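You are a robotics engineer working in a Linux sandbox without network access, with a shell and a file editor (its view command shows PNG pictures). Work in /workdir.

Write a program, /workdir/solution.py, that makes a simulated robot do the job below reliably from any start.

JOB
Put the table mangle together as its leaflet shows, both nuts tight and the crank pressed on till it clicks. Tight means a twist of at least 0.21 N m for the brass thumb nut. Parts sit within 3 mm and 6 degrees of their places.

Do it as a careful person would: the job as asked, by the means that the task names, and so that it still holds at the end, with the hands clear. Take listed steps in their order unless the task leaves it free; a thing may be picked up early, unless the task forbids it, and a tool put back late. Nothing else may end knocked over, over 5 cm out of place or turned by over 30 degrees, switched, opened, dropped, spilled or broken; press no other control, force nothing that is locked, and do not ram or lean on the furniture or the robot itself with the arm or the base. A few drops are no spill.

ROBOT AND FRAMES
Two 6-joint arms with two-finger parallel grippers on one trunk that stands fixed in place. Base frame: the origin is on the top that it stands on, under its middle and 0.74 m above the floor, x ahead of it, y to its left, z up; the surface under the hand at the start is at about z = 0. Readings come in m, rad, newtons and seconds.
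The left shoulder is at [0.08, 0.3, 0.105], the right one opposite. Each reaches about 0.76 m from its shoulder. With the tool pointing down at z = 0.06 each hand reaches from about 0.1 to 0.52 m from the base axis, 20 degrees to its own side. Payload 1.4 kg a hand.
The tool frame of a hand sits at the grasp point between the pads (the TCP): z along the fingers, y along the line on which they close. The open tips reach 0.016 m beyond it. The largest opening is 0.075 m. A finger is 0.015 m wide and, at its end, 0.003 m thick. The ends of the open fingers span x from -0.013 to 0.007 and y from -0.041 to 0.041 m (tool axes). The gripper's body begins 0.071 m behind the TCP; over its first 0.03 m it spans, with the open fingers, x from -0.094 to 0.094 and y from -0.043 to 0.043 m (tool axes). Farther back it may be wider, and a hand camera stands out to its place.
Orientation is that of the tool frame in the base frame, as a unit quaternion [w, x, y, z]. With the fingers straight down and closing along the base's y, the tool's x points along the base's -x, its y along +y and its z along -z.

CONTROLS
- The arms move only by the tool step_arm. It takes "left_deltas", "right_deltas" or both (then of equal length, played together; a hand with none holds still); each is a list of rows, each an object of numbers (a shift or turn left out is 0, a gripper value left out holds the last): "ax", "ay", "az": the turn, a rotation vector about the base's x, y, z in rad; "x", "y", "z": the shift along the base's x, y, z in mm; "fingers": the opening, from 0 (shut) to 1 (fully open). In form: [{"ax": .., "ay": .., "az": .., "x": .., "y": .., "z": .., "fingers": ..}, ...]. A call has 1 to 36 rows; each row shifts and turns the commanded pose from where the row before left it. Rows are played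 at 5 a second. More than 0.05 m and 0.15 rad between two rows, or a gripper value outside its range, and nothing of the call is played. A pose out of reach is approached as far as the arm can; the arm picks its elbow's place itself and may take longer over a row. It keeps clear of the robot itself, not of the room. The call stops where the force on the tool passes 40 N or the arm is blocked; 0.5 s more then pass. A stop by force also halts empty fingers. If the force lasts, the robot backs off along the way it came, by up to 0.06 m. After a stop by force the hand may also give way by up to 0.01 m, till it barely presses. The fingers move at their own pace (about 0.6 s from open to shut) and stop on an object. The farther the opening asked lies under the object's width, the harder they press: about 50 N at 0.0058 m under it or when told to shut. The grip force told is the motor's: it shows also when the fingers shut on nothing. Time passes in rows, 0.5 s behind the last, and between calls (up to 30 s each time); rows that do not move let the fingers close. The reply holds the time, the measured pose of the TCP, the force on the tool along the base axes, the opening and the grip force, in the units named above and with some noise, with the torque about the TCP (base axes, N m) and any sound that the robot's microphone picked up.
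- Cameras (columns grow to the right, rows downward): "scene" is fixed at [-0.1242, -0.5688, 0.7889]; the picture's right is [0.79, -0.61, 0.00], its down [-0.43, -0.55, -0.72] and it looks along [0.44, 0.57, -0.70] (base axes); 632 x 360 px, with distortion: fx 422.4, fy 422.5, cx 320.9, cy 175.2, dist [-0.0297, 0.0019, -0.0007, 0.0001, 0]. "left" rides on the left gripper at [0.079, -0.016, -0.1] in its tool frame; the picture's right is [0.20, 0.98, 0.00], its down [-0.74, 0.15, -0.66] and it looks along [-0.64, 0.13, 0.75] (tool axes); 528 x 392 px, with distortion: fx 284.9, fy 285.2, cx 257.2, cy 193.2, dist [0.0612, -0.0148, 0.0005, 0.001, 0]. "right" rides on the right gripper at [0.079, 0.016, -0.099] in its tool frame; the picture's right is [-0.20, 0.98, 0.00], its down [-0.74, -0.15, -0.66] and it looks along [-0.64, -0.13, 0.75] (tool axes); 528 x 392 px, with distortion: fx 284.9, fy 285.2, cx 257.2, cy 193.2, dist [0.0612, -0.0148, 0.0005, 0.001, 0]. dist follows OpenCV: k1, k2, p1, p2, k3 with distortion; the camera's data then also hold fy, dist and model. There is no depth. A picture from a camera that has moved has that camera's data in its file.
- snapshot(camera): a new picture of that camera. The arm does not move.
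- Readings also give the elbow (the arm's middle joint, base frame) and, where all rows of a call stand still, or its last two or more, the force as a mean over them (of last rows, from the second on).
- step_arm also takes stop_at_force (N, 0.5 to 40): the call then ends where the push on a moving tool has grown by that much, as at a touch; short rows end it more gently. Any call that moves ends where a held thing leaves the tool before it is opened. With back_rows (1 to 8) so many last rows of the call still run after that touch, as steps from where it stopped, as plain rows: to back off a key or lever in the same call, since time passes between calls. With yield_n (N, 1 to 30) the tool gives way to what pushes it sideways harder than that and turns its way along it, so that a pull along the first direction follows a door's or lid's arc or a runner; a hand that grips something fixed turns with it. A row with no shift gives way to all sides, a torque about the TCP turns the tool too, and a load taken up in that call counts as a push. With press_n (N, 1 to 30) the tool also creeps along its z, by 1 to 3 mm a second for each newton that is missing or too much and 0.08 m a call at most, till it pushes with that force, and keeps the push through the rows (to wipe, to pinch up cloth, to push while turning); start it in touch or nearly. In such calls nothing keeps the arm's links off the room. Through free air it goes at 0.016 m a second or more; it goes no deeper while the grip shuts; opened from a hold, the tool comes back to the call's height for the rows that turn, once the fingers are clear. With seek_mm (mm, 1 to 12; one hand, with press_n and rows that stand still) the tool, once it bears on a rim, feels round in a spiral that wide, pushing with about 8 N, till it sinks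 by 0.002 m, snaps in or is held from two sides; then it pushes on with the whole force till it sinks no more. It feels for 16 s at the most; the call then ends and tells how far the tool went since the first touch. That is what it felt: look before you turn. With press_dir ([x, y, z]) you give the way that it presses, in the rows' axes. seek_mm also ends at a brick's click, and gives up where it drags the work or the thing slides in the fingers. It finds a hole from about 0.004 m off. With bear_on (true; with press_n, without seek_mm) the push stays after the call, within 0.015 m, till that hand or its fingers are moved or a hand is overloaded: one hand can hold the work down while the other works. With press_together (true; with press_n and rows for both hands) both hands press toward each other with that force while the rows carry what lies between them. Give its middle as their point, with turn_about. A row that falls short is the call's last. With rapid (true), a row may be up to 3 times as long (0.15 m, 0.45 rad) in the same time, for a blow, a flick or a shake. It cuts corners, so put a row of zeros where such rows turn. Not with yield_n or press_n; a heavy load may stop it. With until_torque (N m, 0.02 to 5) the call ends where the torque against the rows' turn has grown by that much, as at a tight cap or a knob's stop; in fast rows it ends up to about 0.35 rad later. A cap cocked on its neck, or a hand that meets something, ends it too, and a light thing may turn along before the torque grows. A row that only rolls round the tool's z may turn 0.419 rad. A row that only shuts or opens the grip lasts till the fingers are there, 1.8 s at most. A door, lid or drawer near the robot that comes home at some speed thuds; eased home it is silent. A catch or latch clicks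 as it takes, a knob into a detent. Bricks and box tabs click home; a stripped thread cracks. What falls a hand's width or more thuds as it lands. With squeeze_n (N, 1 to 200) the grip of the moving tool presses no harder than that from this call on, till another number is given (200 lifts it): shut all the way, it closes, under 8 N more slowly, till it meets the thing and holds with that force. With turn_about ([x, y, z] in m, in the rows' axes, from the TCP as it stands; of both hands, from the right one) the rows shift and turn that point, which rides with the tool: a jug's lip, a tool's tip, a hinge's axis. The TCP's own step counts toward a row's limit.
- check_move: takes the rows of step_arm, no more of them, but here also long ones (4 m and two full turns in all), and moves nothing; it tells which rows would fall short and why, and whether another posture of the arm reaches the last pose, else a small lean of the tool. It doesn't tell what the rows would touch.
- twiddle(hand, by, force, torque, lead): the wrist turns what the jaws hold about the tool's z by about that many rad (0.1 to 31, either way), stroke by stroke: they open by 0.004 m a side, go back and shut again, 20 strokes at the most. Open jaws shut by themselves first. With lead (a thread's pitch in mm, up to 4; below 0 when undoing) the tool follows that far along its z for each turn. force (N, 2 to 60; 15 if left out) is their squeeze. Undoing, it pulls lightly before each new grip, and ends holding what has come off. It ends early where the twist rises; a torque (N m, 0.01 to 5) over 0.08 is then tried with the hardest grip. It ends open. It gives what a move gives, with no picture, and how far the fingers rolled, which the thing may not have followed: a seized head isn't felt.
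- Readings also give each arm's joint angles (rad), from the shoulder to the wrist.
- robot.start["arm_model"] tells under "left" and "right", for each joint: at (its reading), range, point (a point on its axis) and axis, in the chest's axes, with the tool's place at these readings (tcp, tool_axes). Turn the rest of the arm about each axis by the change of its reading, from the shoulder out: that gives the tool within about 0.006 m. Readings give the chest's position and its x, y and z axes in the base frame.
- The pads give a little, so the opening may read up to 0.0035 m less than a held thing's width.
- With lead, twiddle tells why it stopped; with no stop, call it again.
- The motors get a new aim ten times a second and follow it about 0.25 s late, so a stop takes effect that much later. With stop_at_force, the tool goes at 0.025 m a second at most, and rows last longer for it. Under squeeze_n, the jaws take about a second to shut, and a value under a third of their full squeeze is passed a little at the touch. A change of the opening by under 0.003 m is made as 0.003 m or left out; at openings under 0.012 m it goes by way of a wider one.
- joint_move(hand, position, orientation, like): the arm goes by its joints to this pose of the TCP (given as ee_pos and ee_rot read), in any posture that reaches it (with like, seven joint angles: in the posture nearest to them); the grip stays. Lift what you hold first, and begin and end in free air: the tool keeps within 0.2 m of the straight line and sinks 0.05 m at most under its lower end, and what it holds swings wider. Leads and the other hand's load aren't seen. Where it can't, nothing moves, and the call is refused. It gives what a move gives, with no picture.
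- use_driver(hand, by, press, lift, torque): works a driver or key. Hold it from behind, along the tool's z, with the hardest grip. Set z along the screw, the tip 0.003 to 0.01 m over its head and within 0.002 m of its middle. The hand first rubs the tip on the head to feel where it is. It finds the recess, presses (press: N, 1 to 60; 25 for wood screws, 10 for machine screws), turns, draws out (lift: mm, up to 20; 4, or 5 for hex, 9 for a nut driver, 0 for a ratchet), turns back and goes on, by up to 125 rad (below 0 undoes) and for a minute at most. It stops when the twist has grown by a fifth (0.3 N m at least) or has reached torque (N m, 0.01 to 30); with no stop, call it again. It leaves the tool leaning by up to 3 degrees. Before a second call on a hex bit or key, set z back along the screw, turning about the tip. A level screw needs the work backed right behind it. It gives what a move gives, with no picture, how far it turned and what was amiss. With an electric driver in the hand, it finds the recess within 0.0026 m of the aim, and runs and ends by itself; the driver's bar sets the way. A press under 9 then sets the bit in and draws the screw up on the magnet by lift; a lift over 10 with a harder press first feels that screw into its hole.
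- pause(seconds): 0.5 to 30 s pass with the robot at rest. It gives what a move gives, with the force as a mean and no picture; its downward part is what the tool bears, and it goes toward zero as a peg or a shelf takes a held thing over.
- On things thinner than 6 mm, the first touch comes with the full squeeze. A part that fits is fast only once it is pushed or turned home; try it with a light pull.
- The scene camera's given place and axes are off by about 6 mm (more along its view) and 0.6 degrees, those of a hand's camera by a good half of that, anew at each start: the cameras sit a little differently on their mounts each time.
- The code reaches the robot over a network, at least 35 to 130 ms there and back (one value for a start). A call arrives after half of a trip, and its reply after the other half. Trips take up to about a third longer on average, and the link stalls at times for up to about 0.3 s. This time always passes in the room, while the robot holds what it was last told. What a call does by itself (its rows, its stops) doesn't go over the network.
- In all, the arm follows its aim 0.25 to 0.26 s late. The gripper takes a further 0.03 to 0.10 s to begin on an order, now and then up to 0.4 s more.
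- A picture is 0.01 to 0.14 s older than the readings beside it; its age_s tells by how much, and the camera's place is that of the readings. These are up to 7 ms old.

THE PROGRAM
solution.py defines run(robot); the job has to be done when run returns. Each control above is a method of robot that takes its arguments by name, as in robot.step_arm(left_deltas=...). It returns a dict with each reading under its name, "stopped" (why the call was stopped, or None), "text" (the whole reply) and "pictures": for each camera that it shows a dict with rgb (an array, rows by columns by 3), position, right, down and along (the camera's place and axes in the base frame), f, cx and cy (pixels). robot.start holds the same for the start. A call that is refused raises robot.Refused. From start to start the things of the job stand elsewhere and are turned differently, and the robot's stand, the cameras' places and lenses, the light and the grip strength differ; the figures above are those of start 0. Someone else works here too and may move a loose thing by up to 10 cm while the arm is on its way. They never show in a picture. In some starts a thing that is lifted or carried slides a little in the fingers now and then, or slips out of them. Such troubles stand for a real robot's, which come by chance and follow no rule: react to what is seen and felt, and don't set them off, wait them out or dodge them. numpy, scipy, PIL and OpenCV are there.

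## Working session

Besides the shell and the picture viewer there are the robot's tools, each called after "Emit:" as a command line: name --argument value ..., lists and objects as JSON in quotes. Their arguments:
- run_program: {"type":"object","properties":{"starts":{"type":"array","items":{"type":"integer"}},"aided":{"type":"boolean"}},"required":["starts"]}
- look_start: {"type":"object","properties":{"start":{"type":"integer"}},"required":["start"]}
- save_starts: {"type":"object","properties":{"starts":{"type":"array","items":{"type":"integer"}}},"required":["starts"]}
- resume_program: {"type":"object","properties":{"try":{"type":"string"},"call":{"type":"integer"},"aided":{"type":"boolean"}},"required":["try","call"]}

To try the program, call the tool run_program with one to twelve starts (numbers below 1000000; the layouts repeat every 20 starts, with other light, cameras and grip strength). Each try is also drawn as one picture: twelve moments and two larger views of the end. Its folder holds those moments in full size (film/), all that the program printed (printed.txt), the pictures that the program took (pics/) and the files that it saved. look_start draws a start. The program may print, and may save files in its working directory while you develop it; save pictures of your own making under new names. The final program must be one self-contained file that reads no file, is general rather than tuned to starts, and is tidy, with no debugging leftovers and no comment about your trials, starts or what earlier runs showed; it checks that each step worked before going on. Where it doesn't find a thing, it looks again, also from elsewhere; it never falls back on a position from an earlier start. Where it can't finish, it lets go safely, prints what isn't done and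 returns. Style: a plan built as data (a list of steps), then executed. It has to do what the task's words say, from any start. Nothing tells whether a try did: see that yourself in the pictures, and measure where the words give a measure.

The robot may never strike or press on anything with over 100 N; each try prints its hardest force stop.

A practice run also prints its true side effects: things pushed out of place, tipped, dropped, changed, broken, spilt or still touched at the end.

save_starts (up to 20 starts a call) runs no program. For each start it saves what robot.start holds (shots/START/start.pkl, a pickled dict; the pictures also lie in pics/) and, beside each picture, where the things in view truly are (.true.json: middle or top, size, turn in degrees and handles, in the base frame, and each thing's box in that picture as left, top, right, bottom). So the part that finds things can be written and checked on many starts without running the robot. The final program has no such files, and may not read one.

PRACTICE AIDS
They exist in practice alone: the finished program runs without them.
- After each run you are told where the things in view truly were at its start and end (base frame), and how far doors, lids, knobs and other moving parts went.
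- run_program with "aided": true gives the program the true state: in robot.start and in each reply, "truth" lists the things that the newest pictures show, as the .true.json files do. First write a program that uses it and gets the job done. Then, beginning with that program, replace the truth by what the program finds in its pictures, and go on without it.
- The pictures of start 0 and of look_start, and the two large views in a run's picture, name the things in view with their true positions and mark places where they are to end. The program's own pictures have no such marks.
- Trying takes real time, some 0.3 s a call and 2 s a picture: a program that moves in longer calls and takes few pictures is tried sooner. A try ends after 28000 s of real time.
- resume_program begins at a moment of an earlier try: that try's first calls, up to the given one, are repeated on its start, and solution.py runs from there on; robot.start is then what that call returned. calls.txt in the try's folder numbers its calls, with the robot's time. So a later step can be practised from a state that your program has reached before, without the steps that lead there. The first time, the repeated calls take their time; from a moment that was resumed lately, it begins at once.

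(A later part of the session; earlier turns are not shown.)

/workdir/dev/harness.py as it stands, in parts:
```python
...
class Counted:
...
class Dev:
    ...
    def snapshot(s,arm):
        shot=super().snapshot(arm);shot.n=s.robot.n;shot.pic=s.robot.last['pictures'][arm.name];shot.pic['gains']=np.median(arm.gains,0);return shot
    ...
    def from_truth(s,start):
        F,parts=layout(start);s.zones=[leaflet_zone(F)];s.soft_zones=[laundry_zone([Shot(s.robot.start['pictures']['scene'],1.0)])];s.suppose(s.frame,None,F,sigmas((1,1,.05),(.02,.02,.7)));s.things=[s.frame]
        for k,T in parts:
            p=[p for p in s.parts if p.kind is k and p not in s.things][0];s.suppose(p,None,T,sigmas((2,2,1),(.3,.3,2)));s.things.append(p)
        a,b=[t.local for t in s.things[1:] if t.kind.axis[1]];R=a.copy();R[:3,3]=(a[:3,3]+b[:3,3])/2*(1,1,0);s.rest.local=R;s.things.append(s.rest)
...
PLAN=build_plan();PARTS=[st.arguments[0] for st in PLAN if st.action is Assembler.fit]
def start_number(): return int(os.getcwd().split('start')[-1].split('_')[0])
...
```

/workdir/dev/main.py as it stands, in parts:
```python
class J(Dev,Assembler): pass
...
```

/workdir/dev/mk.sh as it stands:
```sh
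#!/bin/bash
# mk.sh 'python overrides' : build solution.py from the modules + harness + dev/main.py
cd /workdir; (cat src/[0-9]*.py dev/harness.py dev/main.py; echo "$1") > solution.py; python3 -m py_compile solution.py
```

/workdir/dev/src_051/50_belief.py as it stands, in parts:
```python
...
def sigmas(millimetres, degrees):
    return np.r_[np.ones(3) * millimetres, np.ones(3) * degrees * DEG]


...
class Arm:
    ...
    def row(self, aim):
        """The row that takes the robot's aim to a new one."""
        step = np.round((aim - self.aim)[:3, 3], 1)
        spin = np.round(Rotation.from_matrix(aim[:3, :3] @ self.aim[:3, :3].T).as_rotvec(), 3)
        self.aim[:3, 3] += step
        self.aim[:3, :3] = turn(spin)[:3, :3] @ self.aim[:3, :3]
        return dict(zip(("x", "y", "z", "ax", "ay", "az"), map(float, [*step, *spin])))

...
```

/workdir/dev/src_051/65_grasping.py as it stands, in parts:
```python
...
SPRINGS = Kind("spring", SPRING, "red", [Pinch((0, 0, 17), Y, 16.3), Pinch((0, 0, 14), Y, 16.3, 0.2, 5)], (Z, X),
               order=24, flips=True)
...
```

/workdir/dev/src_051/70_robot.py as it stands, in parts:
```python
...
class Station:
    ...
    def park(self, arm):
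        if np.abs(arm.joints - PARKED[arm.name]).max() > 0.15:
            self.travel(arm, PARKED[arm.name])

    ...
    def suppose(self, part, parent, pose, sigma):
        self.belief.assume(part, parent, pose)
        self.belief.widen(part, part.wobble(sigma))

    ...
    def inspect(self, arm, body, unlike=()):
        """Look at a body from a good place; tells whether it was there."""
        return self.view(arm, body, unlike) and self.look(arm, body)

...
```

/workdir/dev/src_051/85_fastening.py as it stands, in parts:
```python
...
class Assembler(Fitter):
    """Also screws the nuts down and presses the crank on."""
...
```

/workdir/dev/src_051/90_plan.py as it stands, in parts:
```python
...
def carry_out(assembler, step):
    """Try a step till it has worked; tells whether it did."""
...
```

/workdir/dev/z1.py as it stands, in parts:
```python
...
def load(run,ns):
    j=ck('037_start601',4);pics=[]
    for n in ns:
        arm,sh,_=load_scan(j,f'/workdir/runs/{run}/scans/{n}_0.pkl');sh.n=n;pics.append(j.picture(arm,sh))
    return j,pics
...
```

```bash
cd /workdir && cat src/20_models.py | sed -n 1,93p; cat dev/truth.py | head -40; cat shots/0/pics/000_scene.true.json | head -c 900
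```

```text
# ----------------------------------------------------------------------------
# The mangle. The frame's origin is under its middle, y runs along the rollers
# to the left, x from the front board to the rear one.
# ----------------------------------------------------------------------------

POST_Y, POST_TOP, STUD_X, STUD_TOP, PILLAR_TOP = 124.0, 122.6, 22.5, 182.0, 155.0
PIN_X, PIN_Y, SHELF_TOP, PIN_TOP = 48.0, 75.0, 66.6, 79.5
BASE_TOP, REST_TOP, CRADLE_X, CRADLE_Z = 14.0, 6.0, 38.0, 32.0
HANDLE = np.array([62.0, -55, 0])
BOTH = (-1, 1)


def frame_solid():
    top, bead = BASE_TOP, 6.5
    a, b = 77.7 - bead, 145.1 - bead
    pieces = [box((-a, a), (-b, b), (0, top), "green", True)]
    for s in BOTH:
        pieces += [Rod((s * a, -b, 8.9), (s * a, b, 8.9), bead, "green", True),
                   Rod((-a, s * b, 8.9), (a, s * b, 8.9), bead, "green", True),
                   box((-14.5, 14.5), (s * 112.3, s * 135.6), (top, 49), "green"),
                   Rod((-s * STUD_X, s * POST_Y, PILLAR_TOP), (-s * STUD_X, s * POST_Y, STUD_TOP), 2.7, "steel")]
        for t in BOTH:
            pillar, pin = np.array([t * STUD_X, s * POST_Y, 0]), np.array([t * PIN_X, s * PIN_Y, 0])
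            pieces += [box((t * 14.5, t * 30.5), (s * 112.3, s * 135.6), (top, POST_TOP), "green"),
                       box((t * 6.7, t * 14.5), (s * 112.3, s * 115.4), (49, POST_TOP), "green"),
                       box((t * 6.7, t * 14.5), (s * 132.5, s * 135.6), (49, POST_TOP), "green"),
                       prism([(t * 30.5, top), (t * 56, top), (t * 30.5, 47)], (s * 112.3, s * 135.6), "green"),
                       Rod(pillar + POST_TOP * Z, pillar + PILLAR_TOP * Z, 6.1, "steel"),
                       box((t * 32.1, t * 71.7), (s * 66.25, s * 83.75), (62.5, SHELF_TOP), "green"),
                       Rod(pin + SHELF_TOP * Z, pin + (PIN_TOP - 2) * Z, 3.7, "steel", True),
                       Rod(pin + (PIN_TOP - 2) * Z, pin + PIN_TOP * Z, 2.9, "steel"),
                       Rod(pin + top * Z, pin + 62.5 * Z, 6.85, "green", True)]
    return Solid(pieces, 3.5)


def notched(plain, open_side, colour):
    """A slide block from its plain face to the face with the shaft's notch."""
    deep = math.copysign(6.3, open_side - plain)
    floor, knee = open_side - deep, open_side - 0.62 * deep
    pieces = [box((-13.5, 13.5), (-7.5, 7.5), (plain, floor), colour)]
    for t in BOTH:
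        pieces += [prism([(t * 13.5, floor), (t * 13.5, knee), (t * 4.7, knee), (t * 1.6, floor)], (-7.5, 7.5), colour),
                   prism([(t * 13.5, knee), (t * 13.5, open_side), (t * 6.3, open_side), (t * 4.7, knee)],
                         (-7.5, 7.5), colour)]
    return pieces


def roller_solid(colour, right_end, stub=()):
    return Solid([Rod(-110 * Y, 110 * Y, 22, colour), Rod(110 * Y, 140 * Y, 5.6, "steel"),
                  Rod(-110 * Y, -right_end * Y, 5.6, "steel"), *stub], 3)


def beam_solid():
    rib = Hull([(x, s * y, z) for x in (-6.8, 6.8) for s in BOTH for y, z in ((84, 10), (45, 32))], "green")
    holes = [bore((-s * STUD_X, s * POST_Y, 10), Z, 3.5) for s in BOTH]
    return Solid([box((-30, 30), (-138, 138), (0, 10), "green"), rib, *holes], 3)


def board_solid():
    holes = [bore((-4, s * PIN_Y, 8), Z, 4.5) for s in BOTH]
    rib = box((13.5, 25), (-60, 60), (8, 22), "wood")
    return Solid([box((-25, 25), (-100, 100), (0, 8), "wood"), rib, *holes], 2.5)


def crank_solid():
    """The origin is the mouth of the bore, which opens toward y; the arm points along x."""
    ys = np.linspace(24, 76.5, 14)
    radii = np.interp((ys[1:] + ys[:-1]) / 2, (24, 40, 56, 68, 76.5), (7.3, 9.8, 11, 10.6, 6))
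    handle = [Rod((62, -start, 0), (62, -end, 0), radius, "handle", blended=end < ys[-1])
              for start, end, radius in zip(ys, ys[1:], radii)]
    return Solid([Rod(0 * Y, -24 * Y, 11, "green"), box((0, 68), (-15.2, -24), (-6, 6), "green"),
                  bore(0 * Y, Y, 4.6), *handle], 1.8)


def rest_solid():
    rails = [box((-58.4, 58.4), (s * 119.2, s * 128.7), (6, 26), "wood") for s in BOTH]
    lugs = [box((x - 3.8, x + 3.8), (s * 119.2, s * 128.7), (26, 36), "wood") for s in BOTH for x in (-49, -27, 27, 49)]
    return Solid([box((-62.7, 62.7), (-165, 165), (5.3, 6), "wood"), *rails, *lugs], 4)


FRAME, REST, BEAM, BOARD, CRANK = frame_solid(), rest_solid(), beam_solid(), board_solid(), crank_solid()
BEARING = Solid(notched(0, 24, "bronze"), 1.3)
BLOCK = Solid([*notched(26.5, 0, "white"), Rod(26.5 * Z, 35.8 * Z, 4.5, "white", True),
               Rod(35.8 * Z, 38 * Z, 3.1, "white")], 1.3)
SPRING = Solid([Rod(0.1 * Z, 25.9 * Z, 8.0, "red")], 1.0, outlined=True)
NUT = Solid([Rod(6 * Z, 16 * Z, 14, "brass"), Rod(0 * Z, 6 * Z, 7, "brass"),
             bore(16 * Z, Z, 3), bore(0 * Z, -Z, 3)], 1.5)
WOOD_ROLLER = roller_solid("wood", 140)
RUBBER_ROLLER = roller_solid("blue", 146, [Rod(-146 * Y, -162 * Y, 4, "steel")])
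ROLLER_CORE = Rod(-110 * Y, 110 * Y, 13, "")
LADEN_REST = Solid(REST.pieces + [piece.moved(shift(-CRADLE_X, 0, CRADLE_Z)) for piece in WOOD_ROLLER.pieces], 4)
NAMES={'bronze bearing':BEARINGS,'pressure block':BLOCKS,'coil spring':SPRINGS,'brass thumb nut':NUTS,'wooden roller':WOOD_ROLLERS,'rubber roller':RUBBER_ROLLERS,'top beam':BEAMS,'feed board':BOARDS,'mangle crank':CRANKS}
def true_pose(t):
    x,y,z=np.array(t['centre'])*1e3;a=t['yaw']*DEG;n=t['name'];z0=t['foot_top_z'][0]*1e3
    if n=='wooden roller': return shift(x,y,z)@turn(Z,a)
    if n=='rubber roller': return shift(x,y,z)@turn(Z,a)@shift(0,11,0)
    if n=='mangle crank': return shift(x,y,z)@turn(Z,a+DEG)@shift(-31,38,0)
    if n=='feed board': return shift(x,y,z0)@turn(Z,a-90*DEG)
    return shift(x,y,z0)@turn(Z,a+90*DEG)
def layout(s):
    T={}
    for f in glob.glob(f'/workdir/shots/{s%20}/pics/*.true.json'):
        for t in json.load(open(f))['things']: T[t['name'],tuple(t['centre'])]=t
    T=list(T.values())
    return true_pose([t for t in T if t['name']=='mangle frame'][0]),[(NAMES[t['name']],true_pose(t)) for t in T if t['name'] in NAMES]
{"time_s": 0.0, "things": [{"name": "mangle frame", "centre": [0.441, 0.012, 0.091], "size": [0.29, 0.155, 0.182], "yaw": -87.0, "tilt": 0, "foot_top_z": [0.0, 0.182], "box": [301, 104, 406, 203]}, {"name": "bronze bearing", "centre": [0.236, -0.321, 0.016], "size": [0.015, 0.027, 0.024], "yaw": -101.0, "tilt": 0, "foot_top_z": [0.004, 0.028], "box": [383, 301, 399, 318]}, {"name": "pressure block", "centre": [0.295, -0.297, 0.023], "size": [0.015, 0.027, 0.038], "yaw": -82.0, "tilt": 0, "foot_top_z": [0.004, 0.042], "box": [395, 276, 411, 294]}, {"name": "coil spring", "centre": [0.349, -0.29, 0.017], "size": [0.017, 0.016, 0.026], "yaw": -82.0, "tilt": 0, "foot_top_z":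 [0.004, 0.03], "box": [413, 262, 423, 275]}, {"name": "bronze bearing", "centre": [0.223, -0.271, 0.016], "size": [0.015, 0.027, 0.024], "yaw": 109.0, "tilt": 0, "foot_top_z": [0.004, 0.028], "box": [362, 286, 376, 305]}
```

```bash
cd /workdir && python3 - <<'E'
import cv2,numpy as np,glob,os
rows=[]
for s in range(832,842):
    f=cv2.imread(sorted(glob.glob(f'runs/052_start{s}/film/*.png'))[-1])
    ps=sorted(glob.glob(f'runs/052_start{s}/pics/*_right.png'),key=lambda p:int(os.path.basename(p).split('_')[0]))
    r=cv2.imread(ps[-1])
    f=cv2.resize(f,(527,300));r=cv2.resize(r,(404,300))
    cv2.putText(f,str(s),(5,28),0,1,(0,0,255),2)
    rows.append(np.hstack([f,r]))
cv2.imwrite('v/end052.png',np.vstack([np.hstack(rows[i:i+2]) for i in range(0,10,2)]))
E
```

```text
(no output)
```

View /workdir/v/end052.png

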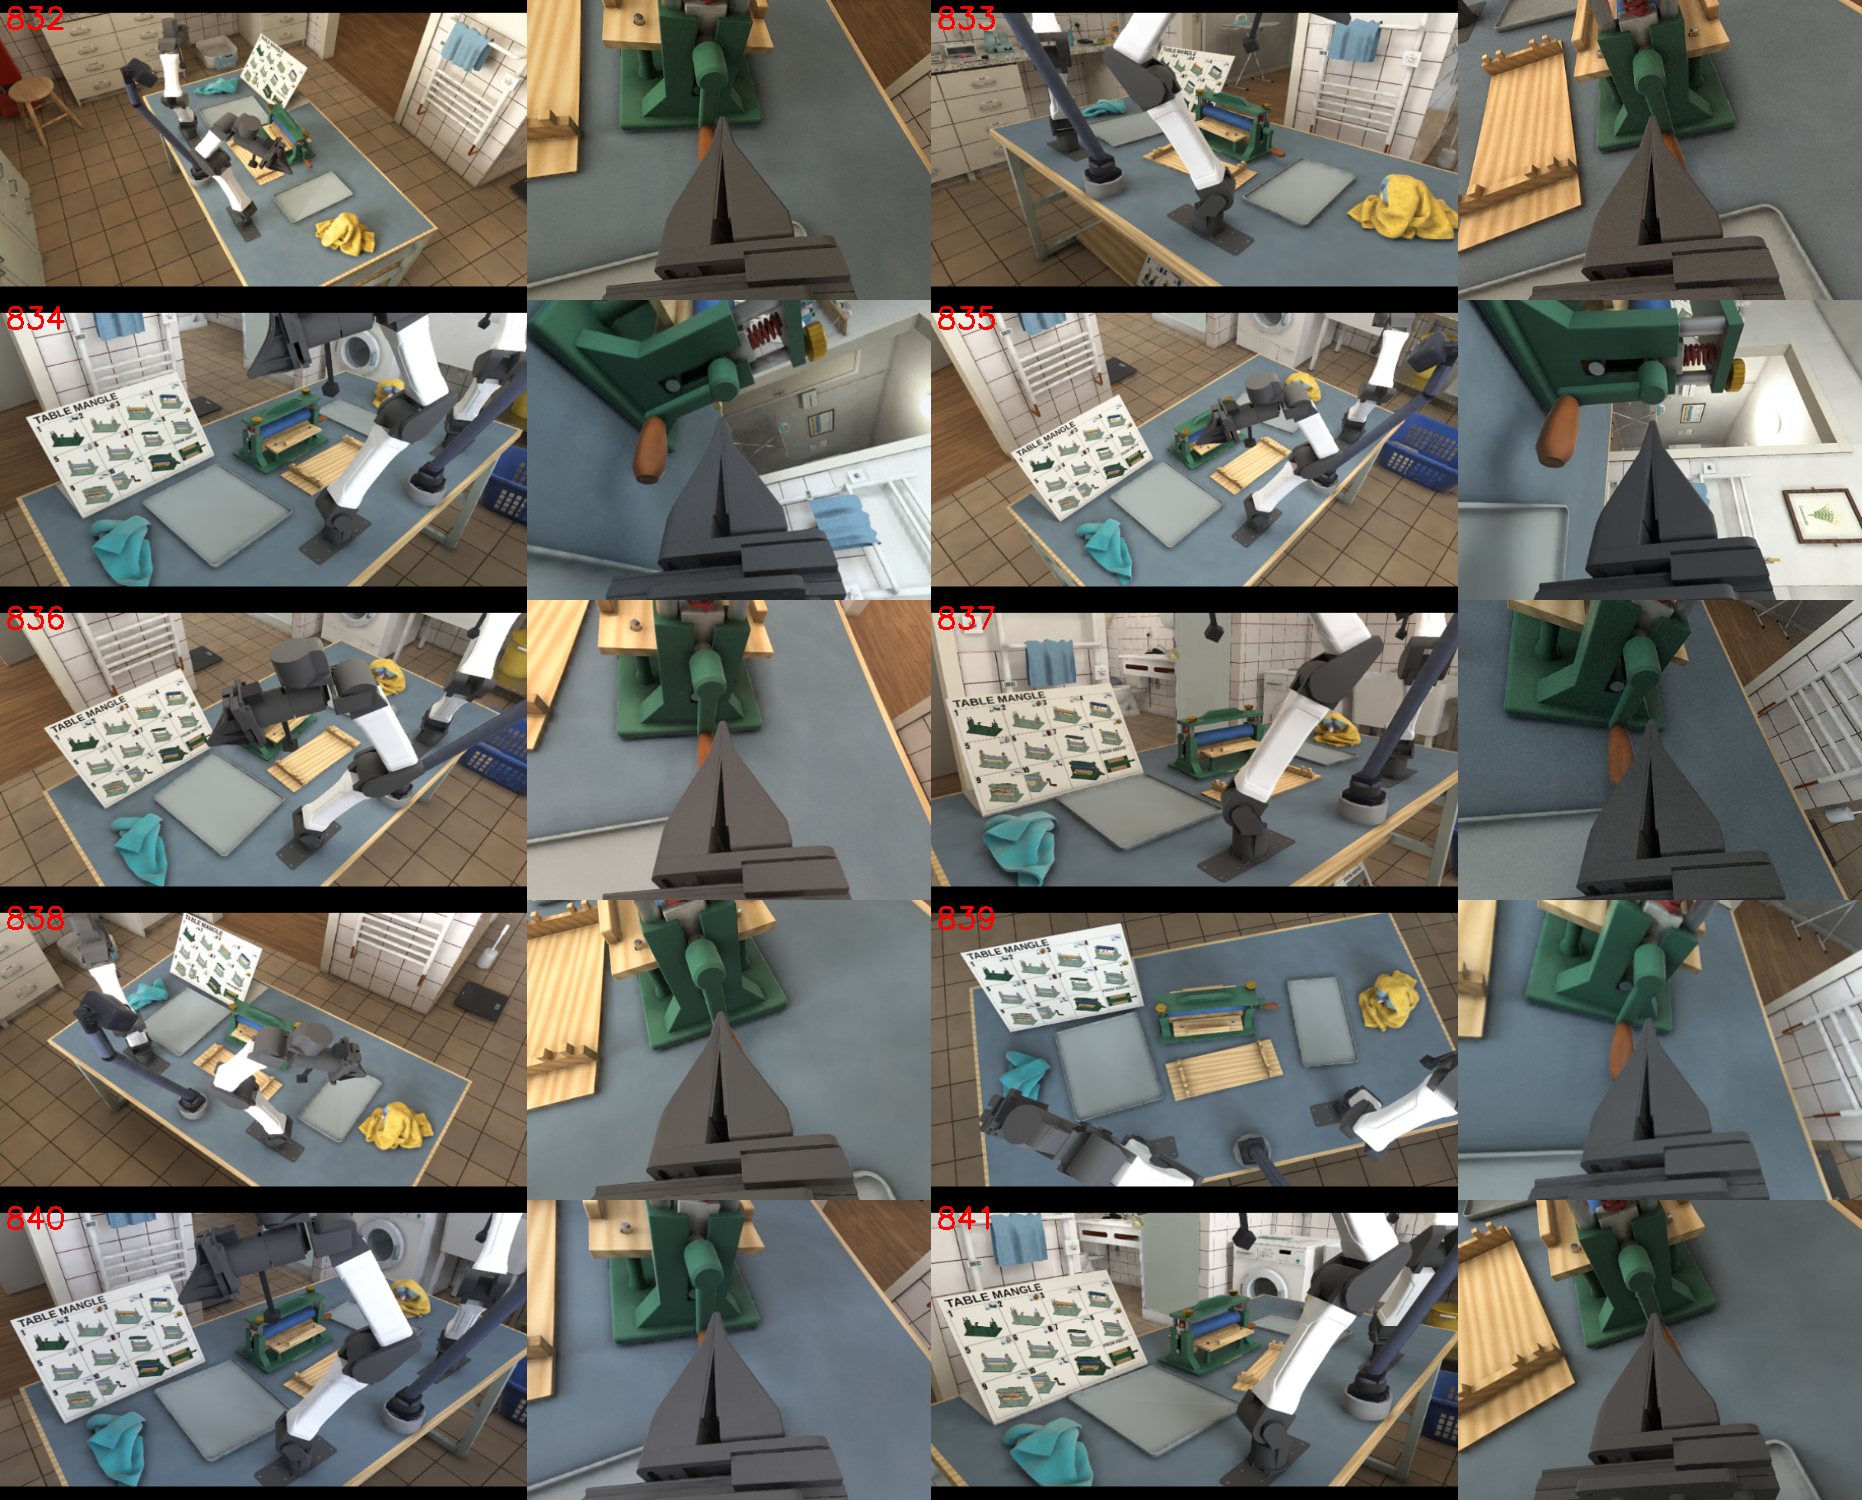

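```bash
cd /workdir && python3 - <<'E'
import cv2,numpy as np,glob,os
def num(p): return int(os.path.basename(p).split('_')[0])
tiles=[]
for s in (838,837,834,832):
    ps=sorted(glob.glob(f'runs/052_start{s}/pics/*t.png'),key=num)
    n=num(ps[-1]);c=[]
    for p in ps:
        if num(p)<0.72*n: continue
        im=cv2.imread(p);b,g,r=[im[...,k].astype(float) for k in range(3)]
        m=((r>2.0*g+8)&(r>1.9*b+8)&(abs(g-b)<14)).astype(np.uint8)
        m=cv2.morphologyEx(m,cv2.MORPH_CLOSE,np.ones((7,7),np.uint8))
        k,l,st,ce=cv2.connectedComponentsWithStats(m)
        if k>1:
            j=1+st[1:,4].argmax()
            if 25<ce[j][0]<im.shape[1]-25 and 25<ce[j][1]<im.shape[0]-25: c.append((st[j,4],p,ce[j]))
    c.sort(key=lambda e:-e[0]);row=[]
    for a,p,ce in c[:5]:
        im=cv2.getRectSubPix(cv2.imread(p),(120,120),tuple(ce));im=cv2.resize(im,(360,360),interpolation=cv2.INTER_CUBIC)
        im=(255*(im/255.)**0.7).astype(np.uint8)
        cv2.putText(im,f'{s} {os.path.basename(p)[:-4]}',(4,18),0,.6,(0,255,255),2);row.append(im)
    while len(row)<5: row.append(np.zeros((360,360,3),np.uint8))
    tiles.append(np.hstack(row))
cv2.imwrite('v/spr052.png',np.vstack(tiles))
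E
ls runs/052_start838; grep -h "seat True" runs/04[0-5]_start*/log.txt 2>/dev/null | grep -i spring | head -30; ls runs | tail -60 | tr '\n' ' '
```

```text
calls.txt
film
film.png
pics
printed.txt
solution.py
  REL seat True spring [  -1.  -123.8  129.1] [ 0.3 -0.1  0.1]
  REL seat True spring [ -0.6 123.7 126.8] [ -1.1   1.6 179.9]
  REL seat True spring [  -0.4 -123.5  124.8] [ 0.7 -1.4 -0. ]
  REL seat True spring [ -0.9 124.  122.3] [  0.5  -1.4 -14.9]
  REL seat True spring [   0.6 -124.   126.6] [   0.4   -0.8 -180. ]
  REL seat True spring [  0.8 124.1 127. ] [   0.3    0.2 -179.8]
037_start609 037_start613 037_start614 037_start616 037_start618 037_start619 038_start600 038_start602 038_start604 038_start606 038_start608 038_start611 038_start613 038_start615 038_start617 038_start619 039_start601 039_start602 039_start604 039_start606 039_start610 039_start611 039_start613 039_start615 039_start616 039_start617 040_start601 040_start602 040_start608 040_start618 042_start601 043_start601 044_start601 045_start820 045_start821 045_start822 045_start823 045_start824 045_start825 045_start826 045_start827 045_start828 045_start829 045_start830 045_start831 047_start828 048_start824 049_start828 050_start829 051_start829 052_start832 052_start833 052_start834 052_start835 052_start836 052_start837 052_start838 052_start839 052_start840 052_start841 
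```

View /workdir/v/spr052.png

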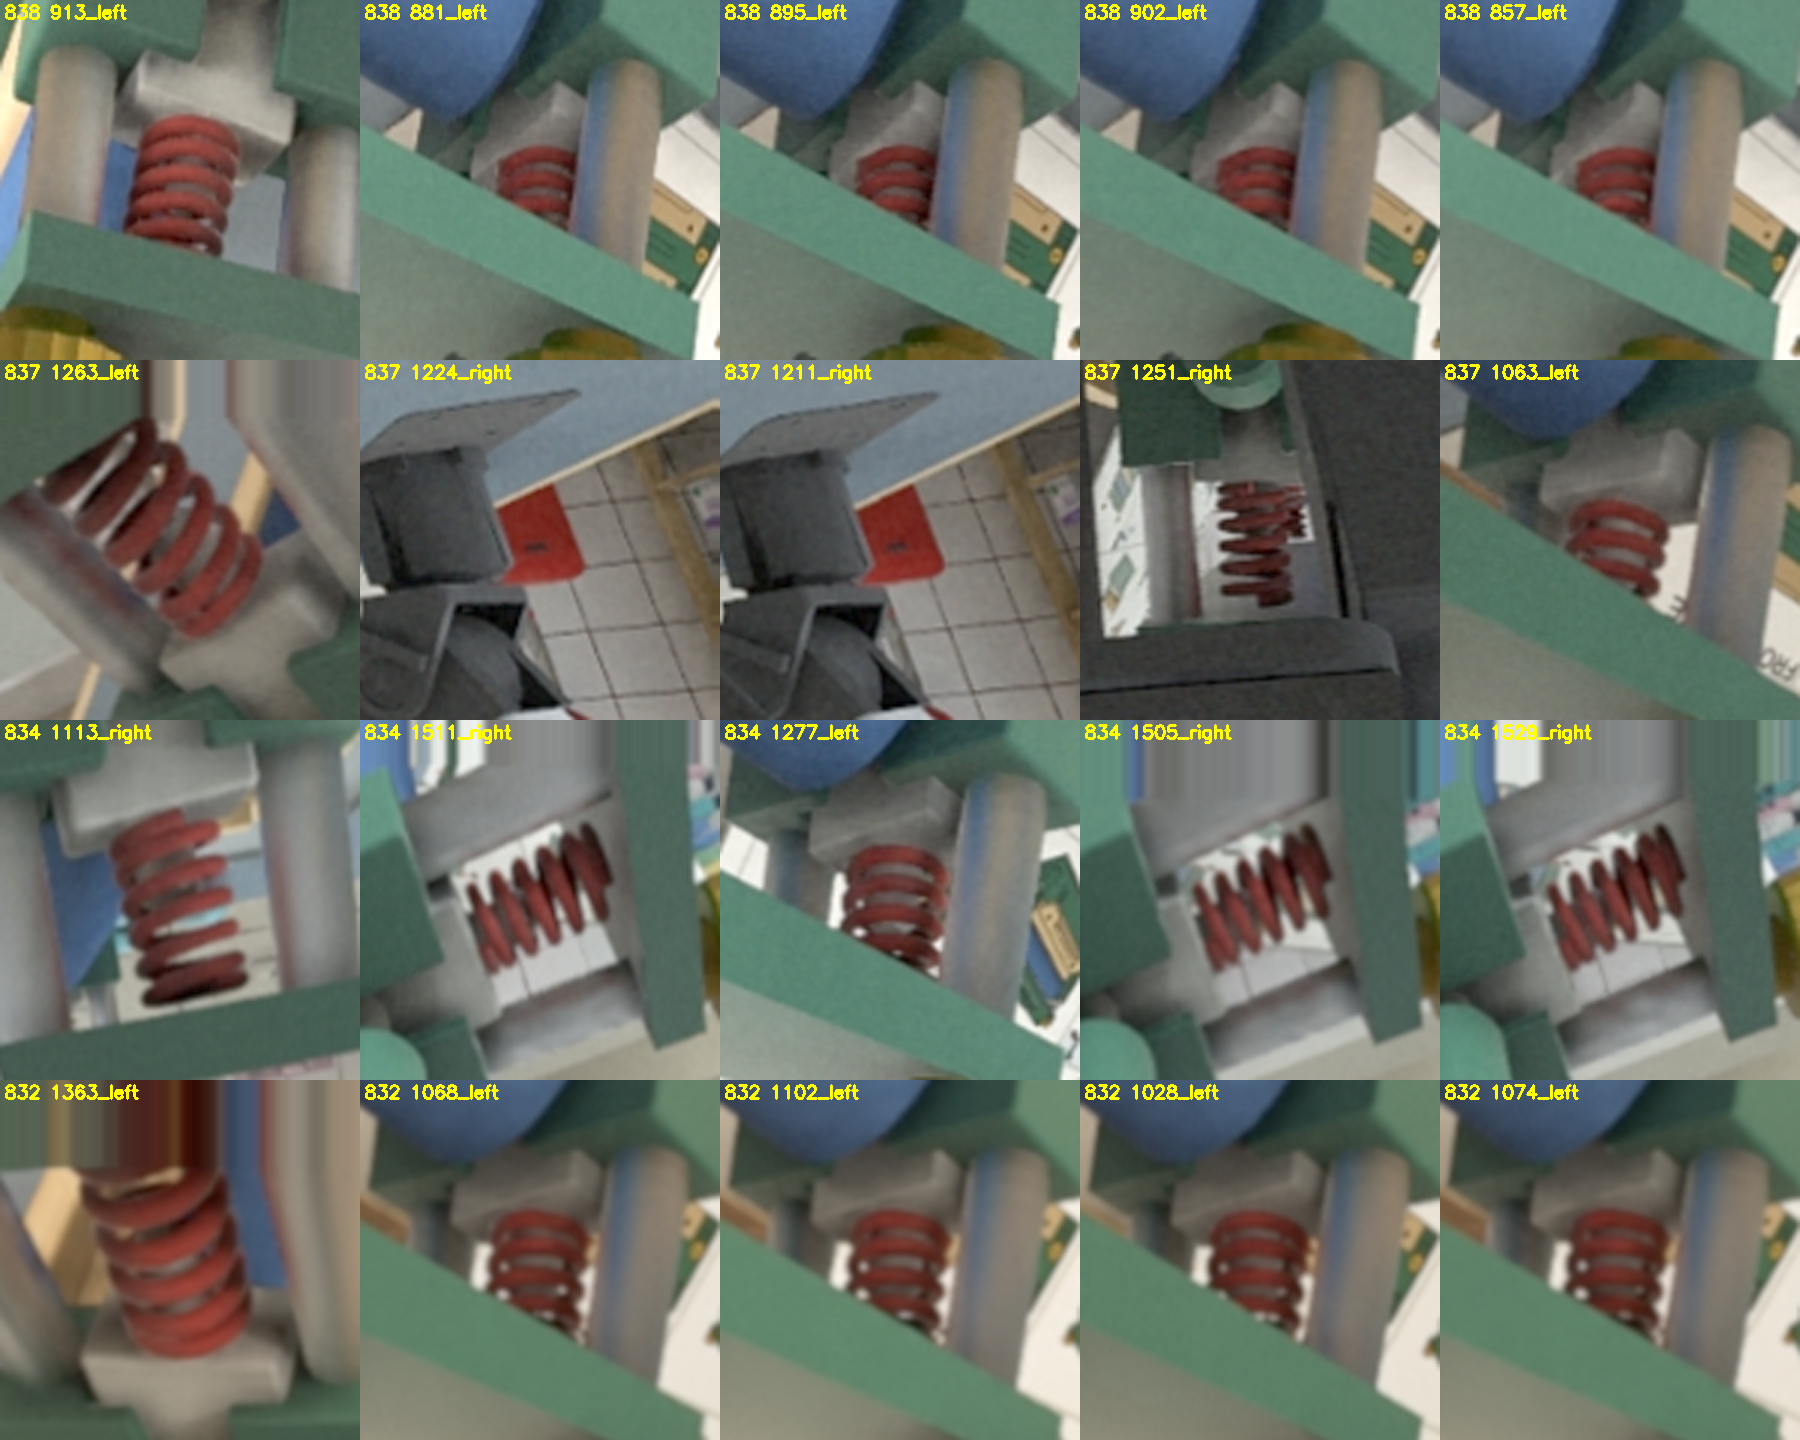

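```bash
cd /workdir; find runs -name "*.true.json" | wc -l; grep -l -i "tilt" runs/*/printed.txt runs/*/log.txt 2>/dev/null | head -20; grep -h -i "spring.*tilt" runs/*/printed.txt runs/*/log.txt 2>/dev/null | cut -c1-260 | head -20; cat dev/harness.py | head -80; cat dev/main.py; ls *.md notes* 2>/dev/null
```

```text
0

# ---- development harness ----
import pickle,os,time,json,glob,traceback,types
np.set_printoptions(precision=2,suppress=True,linewidth=170)
LOG=open('log.txt','w')
def log(*a): print(*a,file=LOG,flush=True)
exec(open('/workdir/dev/truth.py').read())
class Counted:
    def __init__(s,robot,n=0): s.robot,s.n,s.start,s.Refused,s.clock,s.last=robot,n,robot.start,robot.Refused,0,None
    def __getattr__(s,name):
        def f(**kw):
            if s.__dict__.get('inject'):
                rows=[v for k,v in kw.items() if k.endswith('deltas')][0];rows[-3]['fingers']=s.inject;s.inject=None
            r=getattr(s.robot,name)(**kw);s.n+=1;s.clock=r.get('clock',s.clock);s.last=r
            extra=[l for l in r['text'].split('\n') if not l.startswith(('left_','right_','clock','chest','taken','left joints','right joints'))]
            if extra and name!='check_move': log('   #%d t%.0f'%(s.n,s.clock),'SAYS',extra)
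            return r
        return f
def short(T): v=as_motion(T);return '%s %s'%(np.round(v[:3],1),np.round(v[3:]/DEG,1))
class Dev:
    def note(s,tag,arm,tool):
        a=arm.placed();log('  #%d t%.0f'%(s.robot.n,s.robot.clock),tag,arm.name,'off',np.round(a[:3,3]-tool[:3,3],1),np.round(Rotation.from_matrix(a[:3,:3]@tool[:3,:3].T).as_rotvec()/DEG,1),'F',arm.force,'gap %.1f W %.2f'%(arm.gap,arm.weight))
    def save_rel(s,tag,part): log('  REL',tag,part.name,short(relative(s.frame,part)))
    def pick(s,part,hold):
        super().pick(part,hold);s.fresh=True
    def nudge(s,part):
        log('  NUDGE',part.name,short(part.placed()));super().nudge(part)
    def put_down(s,arm,hold):
        log('  PUT',arm.load.name,short(hold.pose),'lean %.0f'%(apart(hold.pose,hold.pose@hold.grasp.tool@arm.load.local)[1]/DEG));super().put_down(arm,hold)
    def play(s,arm,path,*a,**k):
        if arm.load is not None and s.__dict__.get('fresh') and arm.escape is None:
            s.fresh=False
            if len(path)>6 and DROPS.get(s.__dict__.get('step'),0)>RNG.uniform():
                DROPS[s.step]*=.2;n=min(int(RNG.integers(5,13)),len(path)-1);s.robot.inject=min(1,(arm.gap+14)/75);super().play(arm,path[:n],free=False)
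                log('  INJECTED',arm.load.name,short(arm.load.placed()));s.set_fingers(arm,0);raise Dropped('injected')
        super().play(arm,path,*a,**k);q=np.atleast_2d(path)[-1];T=link_poses(arm.parent.local,q)[-1]
        log('      play #%d'%s.robot.n,arm.name[0],len(np.atleast_2d(path)),'off',np.round(arm.placed()[:3,3]-T[:3,3],1),'dq',(arm.joints-q)/DEG,'push',arm.push.astype(int),'c',arm.bias/DEG,'w',arm.band/DEG,'F',arm.force,'W %.2f'%arm.weight)
        with open('stiff.txt','a') as f: print(arm.name,*solve_joints(arm_base(arm.name),arm.aim),*arm.motors(s.robot.last),*arm.force,*arm.torque,file=f)
    def set_fingers(s,arm,gap,**k):
        n=s.robot.n;super().set_fingers(arm,gap,**k);log('      fingers #%d'%s.robot.n,arm.name[0],'to %.0f: %.1f'%(gap,arm.gap),k,s.robot.last[arm.name+'_grip_force'],'LATE'*(s.robot.n>n+1))
    def snapshot(s,arm):
        shot=super().snapshot(arm);shot.n=s.robot.n;shot.pic=s.robot.last['pictures'][arm.name];shot.pic['gains']=np.median(arm.gains,0);return shot
    def noted(s,arm,shot,body,before,fit):
        if fit.count:
            log('    #%d'%shot.n,arm.name[0],body.name,'sup %.2f n %d'%(fit.support,fit.count),'fit',short(motion(fit.values)),'d %.0f'%np.linalg.norm(before[:3,3]))
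            os.makedirs('fits',exist_ok=True)
            sid=lambda so:([k for k,v in globals().items() if v is so]+[float(2*so.pieces[0].corners[0,1]+1.6) if isinstance(so.pieces[0],Hull) else 0])[0]
            pickle.dump(dict(solid=sid(body.solid),before=before,pose=before@motion(fit.values),others=[(sid(so),T) for so,T in s.in_sight(arm,body)],sup=fit.support,camera=arm.camera.placed(),hand=arm.name),open('fits/%d_%s.pkl'%(shot.n,body.name.split()[-1]),'wb'))
            if not os.path.exists('fits/%d.pic'%shot.n): pickle.dump(shot.pic,open('fits/%d.pic'%shot.n,'wb'))
    def report(s):
        log('   laundry',[z.corners[:12].mean(0) for z in s.soft_zones])
        for t in s.things: log('   thing',t.name,short(relative(s.frame,t)) if getattr(t,'seat',None) else short(t.placed()))
        for a in s.arms.values(): log('   arm',a.name,a.error[:6]/DEG,short(inverse(arm_base(a.name))@a.parent.local),'mount',short(inverse(camera_mount(a.name))@a.camera.local))
    def save(s,tag):
        names={id(v):k for k,v in globals().items() if isinstance(v,(Solid,Kind,type)) and (not isinstance(v,type) or v.__module__==Arm.__module__ or v in(Attitude,Grasp,Hold,Errand))};names.update({id(st.arguments[-1]):k for k,st in enumerate(PLAN) if st.arguments})
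        class P(pickle.Pickler):
            def persistent_id(p,o): return 'robot' if o is s.robot else names.get(id(o))
        with open('ck_%s.pkl'%tag,'wb') as f: P(f).dump((s.robot.n,s.__dict__))
        log('CHECKPOINT',tag,'call',s.robot.n,'t %.0f'%s.robot.clock)
    def restore(s,path):
        class U(pickle.Unpickler):
            def persistent_load(u,k): return s.robot if k=='robot' else PLAN[k].arguments[-1] if isinstance(k,int) else globals()[k]
        n,d=U(open(path,'rb')).load();s.__dict__.update(d);s.robot.n=n
        for p in [s.frame,*s.parts]: p.__dict__.setdefault('upset',False)
        m=len(Ground.xs)-len(s.unseen);pad=lambda a:np.pad(a,((m,0),(0,0)),'edge')
        s.unseen=pad(s.unseen);s.leads={k:pad(v) for k,v in s.leads.items()};s.ground.bare=pad(s.ground.bare);s.ground.room=pad(s.ground.room)
        for a in s.arms.values(): a.__dict__.setdefault('gains',[])
        s.__dict__.setdefault('soft_zones',[]);s.uneven=[u[:2] for u in s.uneven];s.attempt=0;s.finds=s.finds if isinstance(s.finds,dict) else {}
    def from_truth(s,start):
        F,parts=layout(start);s.zones=[leaflet_zone(F)];s.soft_zones=[laundry_zone([Shot(s.robot.start['pictures']['scene'],1.0)])];s.suppose(s.frame,None,F,sigmas((1,1,.05),(.02,.02,.7)));s.things=[s.frame]
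        for k,T in parts:
            p=[p for p in s.parts if p.kind is k and p not in s.things][0];s.suppose(p,None,T,sigmas((2,2,1),(.3,.3,2)));s.things.append(p)
        a,b=[t.local for t in s.things[1:] if t.kind.axis[1]];R=a.copy();R[:3,3]=(a[:3,3]+b[:3,3])/2*(1,1,0);s.rest.local=R;s.things.append(s.rest)
    def strayed(s,body,fit): log('    STRAYED',body.name,'%.2f'%fit.support,short(motion(fit.values)))
    def matched(s,kind,rest,pose,full,contrast):
        if full>.4: log('       match',kind.name,rest,short(pose),'full %.2f contrast %.2f'%(full,contrast))
    def tried(s,kind,pose,support,bonus): log('       tried',kind.name,short(pose),'sup %.2f bonus %.2f'%(support,bonus))
    def picture(s,arm,shot,*a):
        if hasattr(shot,'n') and not os.path.exists('scans/%d_0.pkl'%shot.n):
            os.makedirs('scans',exist_ok=True)
class J(Dev,Assembler): pass
def run(robot):
    j=J(Counted(robot),PARTS) if not RESUME else J.__new__(J);first=0
    if RESUME: j.robot=Counted(robot);j.restore(RESUME[0]);first=RESUME[1];PATCH(j)
    import builtins
    def say(*a): log('TROUBLE #%d'%j.robot.n,*a,'\n',traceback.format_exc(limit=-3))
    globals()['print']=lambda *a,**k:builtins.print(*a,**k) if k else say(*a)
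    try:
        for k,step in enumerate(PLAN[:LAST]):
            if k<first: continue
            j.step=k;log('STEP',k,step.title,'#%d t%.0f'%(j.robot.n,j.robot.clock))
            if not carry_out(j,step): builtins.print('FAILED',step.title);break
            j.save(str(k+1))
            if k==3: r=j.against_truth(start_number());log(r)
        else: builtins.print('DONE')
        carry_out(j,Step('withdraw',Assembler.withdraw))
    except Exception: log(traceback.format_exc());builtins.print('CRASH',traceback.format_exc(limit=-1))
    j.report()
DROPS={};RNG=np.random.default_rng(start_number());RESUME=None;LAST=99
def PATCH(j): pass
```

```bash
cd /workdir; cat > dev/probe.py <<'E'
# aided probe: look round the finished mangle and print the true poses in the frame's axes
J.save=lambda s,tag:None
J.noted=lambda *a:None
SEEN={}
def tell(reply,tag=''):
    import builtins
    T=reply.get('truth') or []
    if isinstance(T,dict): T=T.get('things') or [t for v in T.values() for t in (v['things'] if isinstance(v,dict) else v)]
    for t in T:
        key=(t['name'],tuple(t.get('centre',())),t.get('tilt'),t.get('yaw'))
        if key not in SEEN:
            SEEN[key]=1;builtins.print(tag,{k:v for k,v in t.items() if k!='box'})
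_snap=J.snapshot
def snap(s,arm):
    shot=_snap(s,arm);tell(s.robot.last,'#%d'%s.robot.n);return shot
J.snapshot=snap
def run(robot):
    c=Counted(robot);first=pickle.load(open('/workdir/shots/%d/start.pkl'%(start_number()%20),'rb')) if not os.path.exists('/workdir/shots/%d'%start_number()) else pickle.load(open('/workdir/shots/%d/start.pkl'%start_number(),'rb'))
    tell(robot.snapshot(camera='scene'),'scene')
    c.start={**first,**robot.pause(seconds=.5),'pictures':first['pictures']}
    j=J(c,PARTS)
    carry_out(j,PLAN[0]);j.from_truth(start_number())
    for kind,seat in [st.arguments for st in PLAN if st.action is Assembler.fit]:
        p=next(p for p in j.parts if p.kind is kind and not p.seat);j.suppose(p,j.frame,seat.pose,sigmas(.7,1));p.seat=seat
    for arm,p in zip((j.arms['right'],j.arms['left']),[p for p in j.parts if p.kind is SPRINGS]):
        taken=[arm.joints]
        for k in range(2):
            j.inspect(arm,j.frame if k==0 else p,taken);taken.append(arm.joints)
        j.park(arm)
E
dev/mk.sh "$(cat dev/probe.py)"; sed -n 80,120p dev/harness.py | cut -c1-220
```

```text
            os.makedirs('scans',exist_ok=True)
            pickle.dump(dict(pic=shot.pic,hand=arm.name,camera=arm.camera.placed(),link={h:a.link for h,a in s.arms.items()},arms={h:(a.error,a.parent.local,a.camera.local,a.gap) for h,a in s.arms.items()},things=[(t.nam
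        return super().picture(arm,shot,*a)
    def sightings(s,pic,*a):
        t=time.process_time();r=super().sightings(pic,*a)
        log('   SIGHT #%d'%getattr(pic.shot,'n',0),'%.1fs'%(time.process_time()-t),[(x.kind.name,'%.2f'%x.worth,tuple(int(v) for v in x.pose[:3,3])) for x in r]);return r
    def agreed_poses(s,pics,part,*a):
        t=time.process_time();r=super().agreed_poses(pics,part,*a)
        log('   AGREED',[getattr(p.shot,'n',0) for p in pics],part.name,'%.1fs'%(time.process_time()-t),[short(x) for x in r]);return r
    def against_truth(s,start):
        F,parts=layout(start);G=min((s.frame.placed(),s.frame.placed()@turn(Z,math.pi)),key=lambda T:apart(T,F)[1]);out=['frame %.0f/%.1f'%(apart(G,F)[0],apart(G,F)[1]/DEG)]
        for p in s.parts:
            if p not in s.things: out.append('MISSING '+p.name);continue
            if p.seat: continue
            P=F@inverse(G)@p.placed();e=[apart(P,p.kind.nearest(T,P)) for k,T in parts if k is p.kind]
            d,a=min(e) if e else (0,0);log('   TRUTH',p.name,'%.1f %.1f'%(d,a/DEG),short(P))
            if d>6 or a>8*DEG: out.append('%s %.0f/%.0f'%(p.name,d,a/DEG))
        return out
PLAN=build_plan();PARTS=[st.arguments[0] for st in PLAN if st.action is Assembler.fit]
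def start_number(): return int(os.getcwd().split('start')[-1].split('_')[0])
def _planned(s,cost,grasps,stops,count,poses,pick,place):
    tilt=lambda h:'held' if h.pose is None else '%.0f/%.2f'%(np.degrees(np.arccos(-(h.pose@h.grasp.tool)[2,2])),h.arm.room(h.joints).min())
    s.last_plan='%.1f %s %s w%.0f pick %s seat %s'%(cost,''.join('LR'[g//count] if k%2==0 else '~'*int(g!=grasps[k-1]) for k,g in enumerate(grasps)),[tuple(int(v) for v in poses[k][:3,3]) for k in stops],place.grasp.widt
Dev.planned=_planned

def upname(T):
    u=T[2,:3];k=np.abs(u).argmax();return '%s%s(%.0f)'%('+-'[int(u[k]<0)] if k==2 else '+','xyz'[k],np.degrees(np.arccos(min(1,abs(u[k])))))
def _scored(s,picture,part,scores):
    pose=part.placed();w=unit(picture.camera[:3,3]-pose[:3,3]);log('   NOTCH #%d'%picture.shot.n,upname(pose),scores,part.name,'face %.2f up %.2f d %.0f'%(abs(w@pose[:3,1]),w[2],np.linalg.norm(picture.camera[:3,3]-pose[:
    pickle.dump(pose,open('scans/%d_notch.pkl'%picture.shot.n,'wb'))
Dev.scored=_scored
```

Emit:
save_starts --starts '[838,837,834]'

```text
shots/838: start.pkl, pics/000_scene.true.json, pics/000_right.true.json, pics/000_left.true.json
shots/837: start.pkl, pics/000_scene.true.json, pics/000_right.true.json, pics/000_left.true.json
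shots/834: start.pkl, pics/000_scene.true.json, pics/000_right.true.json, pics/000_left.true.json
```

Emit:
resume_program --try "052_start838" --call 1073 --aided true

```text
start 838: the program ran to its end; ended at 1901 s after 25 calls; force stops 0; side effects: none; picture: runs/054_start838/film.png
truly, at the start (base frame, m): mangle frame middle [0.392, -0.015, 0.091], turned -87.0 degrees; bronze bearing middle [0.204, -0.362, 0.016], turned -90.0 degrees; pressure block middle [0.262, -0.362, 0.023], turned -90.0 degrees; coil spring middle [0.316, -0.362, 0.017], turned -90.0 degrees; bronze bearing middle [0.102, -0.426, 0.012], turned -4.0 degrees; pressure block middle [0.262, -0.434, 0.023], turned -90.0 degrees; coil spring middle [0.316, -0.434, 0.017], turned -90.0 degrees; wooden roller middle [0.166, -0.025, 0.032], turned -2.0 degrees; rubber roller middle [0.241, -0.039, 0.032], turned -2.0 degrees; feed board middle [0.276, 0.314, 0.015], turned -4.0 degrees; feed board middle [0.294, 0.233, 0.015], turned 0.0 degrees; top beam middle [0.295, 0.405, 0.02], turned 0.0 degrees; brass thumb nut middle [0.368, -0.362, 0.012], turned -90.0 degrees; brass thumb nut middle [0.368, -0.434, 0.012], turned -90.0 degrees; mangle crank middle [0.436, -0.397, 0.015], turned -1.0 degrees; long parts tray middle [0.295, 0.323, 0.006], turned -90.0 degrees
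truly, at the end (base frame, m): mangle frame middle [0.392, -0.015, 0.091], turned -87.0 degrees; bronze bearing middle [0.384, 0.109, 0.046], turned -87.0 degrees; pressure block middle [0.384, 0.109, 0.121], turned -87.0 degrees; coil spring middle [0.381, 0.109, 0.14], turned -60.0 degrees; wooden roller middle [0.391, -0.015, 0.058], turned 3.0 degrees; rubber roller middle [0.393, -0.024, 0.102], turned 3.0 degrees; feed board middle [0.443, -0.012, 0.077], turned 93.0 degrees; feed board middle [0.339, -0.018, 0.077], turned -87.0 degrees; top beam middle [0.392, -0.014, 0.171], turned -86.0 degrees; brass thumb nut middle [0.422, -0.138, 0.173], turned -70.0 degrees; brass thumb nut middle [0.362, 0.107, 0.173], turned -34.0 degrees
'yaw': -87.0, 'tilt': 0, 'foot_top_z': [0.066, 0.088]}
scene {'name': 'top beam', 'centre': [0.392, -0.014, 0.171], 'size': [0.276, 0.06, 0.032], 'yaw': -86.0, 'tilt': 0, 'foot_top_z': [0.155, 0.187]}
scene {'name': 'brass thumb nut', 'centre': [0.422, -0.138, 0.173], 'size': [0.028, 0.028, 0.016], 'yaw': -70.0, 'tilt': 0, 'foot_top_z': [0.165, 0.181]}
scene {'name': 'brass thumb nut', 'centre': [0.362, 0.107, 0.173], 'size': [0.028, 0.028, 0.016], 'yaw': -34.0, 'tilt': 0, 'foot_top_z': [0.165, 0.181]}
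scene {'name': 'mangle crank', 'centre': [0.403, -0.197, 0.071], 'size': [0.084, 0.022, 0.076], 'yaw': -177.0, 'tilt': 90, 'foot_top_z': [0.028, 0.113]}
#15 {'name': 'pressure block', 'centre': [0.398, -0.138, 0.121], 'size': [0.015, 0.027, 0.038], 'yaw': -87.0, 'tilt': 4, 'foot_top_z': [0.101, 0.14]}
#15 {'name': 'coil spring', 'centre': [0.396, -0.139, 0.14], 'size': [0.017, 0.016, 0.026], 'yaw': -60.0, 'tilt': 4, 'foot_top_z': [0.127, 0.154]}
#15 {'name': 'pressure block', 'centre': [0.384, 0.109, 0.121], 'size': [0.015, 0.027, 0.038], 'yaw': -87.0, 'tilt': 4, 'foot_top_z': [0.101, 0.14]}
#15 {'name': 'roller rest', 'centre': [0.204, -0.026, 0.018], 'size': [0.33, 0.125, 0.036], 'yaw': -92.0, 'tilt': 0, 'foot_top_z': [0.0, 0.036]}
#15 {'name': 'small parts tray', 'centre': [0.327, -0.398, 0.006], 'size': [0.17, 0.31, 0.012], 'yaw': -90.0, 'tilt': 0, 'foot_top_z': [0.0, 0.012]}
#15 {'name': 'long parts tray', 'centre': [0.295, 0.323, 0.006], 'size': [0.26, 0.31, 0.012], 'yaw': -90.0, 'tilt': 0, 'foot_top_z': [0.0, 0.012]}
#17 {'name': 'yellow t-shirt', 'centre': [0.333, -0.601, 0.032], 'corners': [[0.432, -0.645, 0.002], [0.262, -0.501, 0.003], [0.232, -0.55, 0.004], [0.38, -0.719, 0.008]], 'top_z': 0.111, 'own_corners': [[0.254, -0.605, 0.001], [0.326, -0.597, 0.001], [0.382, -0.699, 0.001], [0.278, -0.524, 0.001]], 'lies_open': 0.21, 'neck': [0.417, -0.623, 0.005]}
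#20 {'name': 'mangle leaflet', 'centre': [0.576, 0.376, 0.133], 'size': [0.42, 0.193, 0.265], 'yaw': -92.0, 'tilt': 0, 'foot_top_z': [0.0, 0.265]}
#20 {'name': 'teal towel', 'centre': [0.305, 0.542, 0.021], 'corners': [[0.416, 0.581, 0.014], [0.157, 0.6, 0.003], [0.154, 0.571, 0.01], [0.358, 0.475, 0.025]], 'top_z': 0.058, 'own_corners': [[0.322, 0.55, 0.003], [0.416, 0.581, 0.014], [0.271, 0.567, 0.037], [0.157, 0.6, 0.003]], 'lies_open': 0.24}
#22 {'name': 'bronze bearing', 'centre': [0.384, 0.109, 0.046], 'size': [0.015, 0.027, 0.024], 'yaw': -87.0, 'tilt': 0, 'foot_top_z': [0.034, 0.058]}
```

```bash
cd /workdir && cp dev/final_051.py solution.py && cmp solution.py runs/052_start838/solution.py && echo restored
```

```text
restored
```

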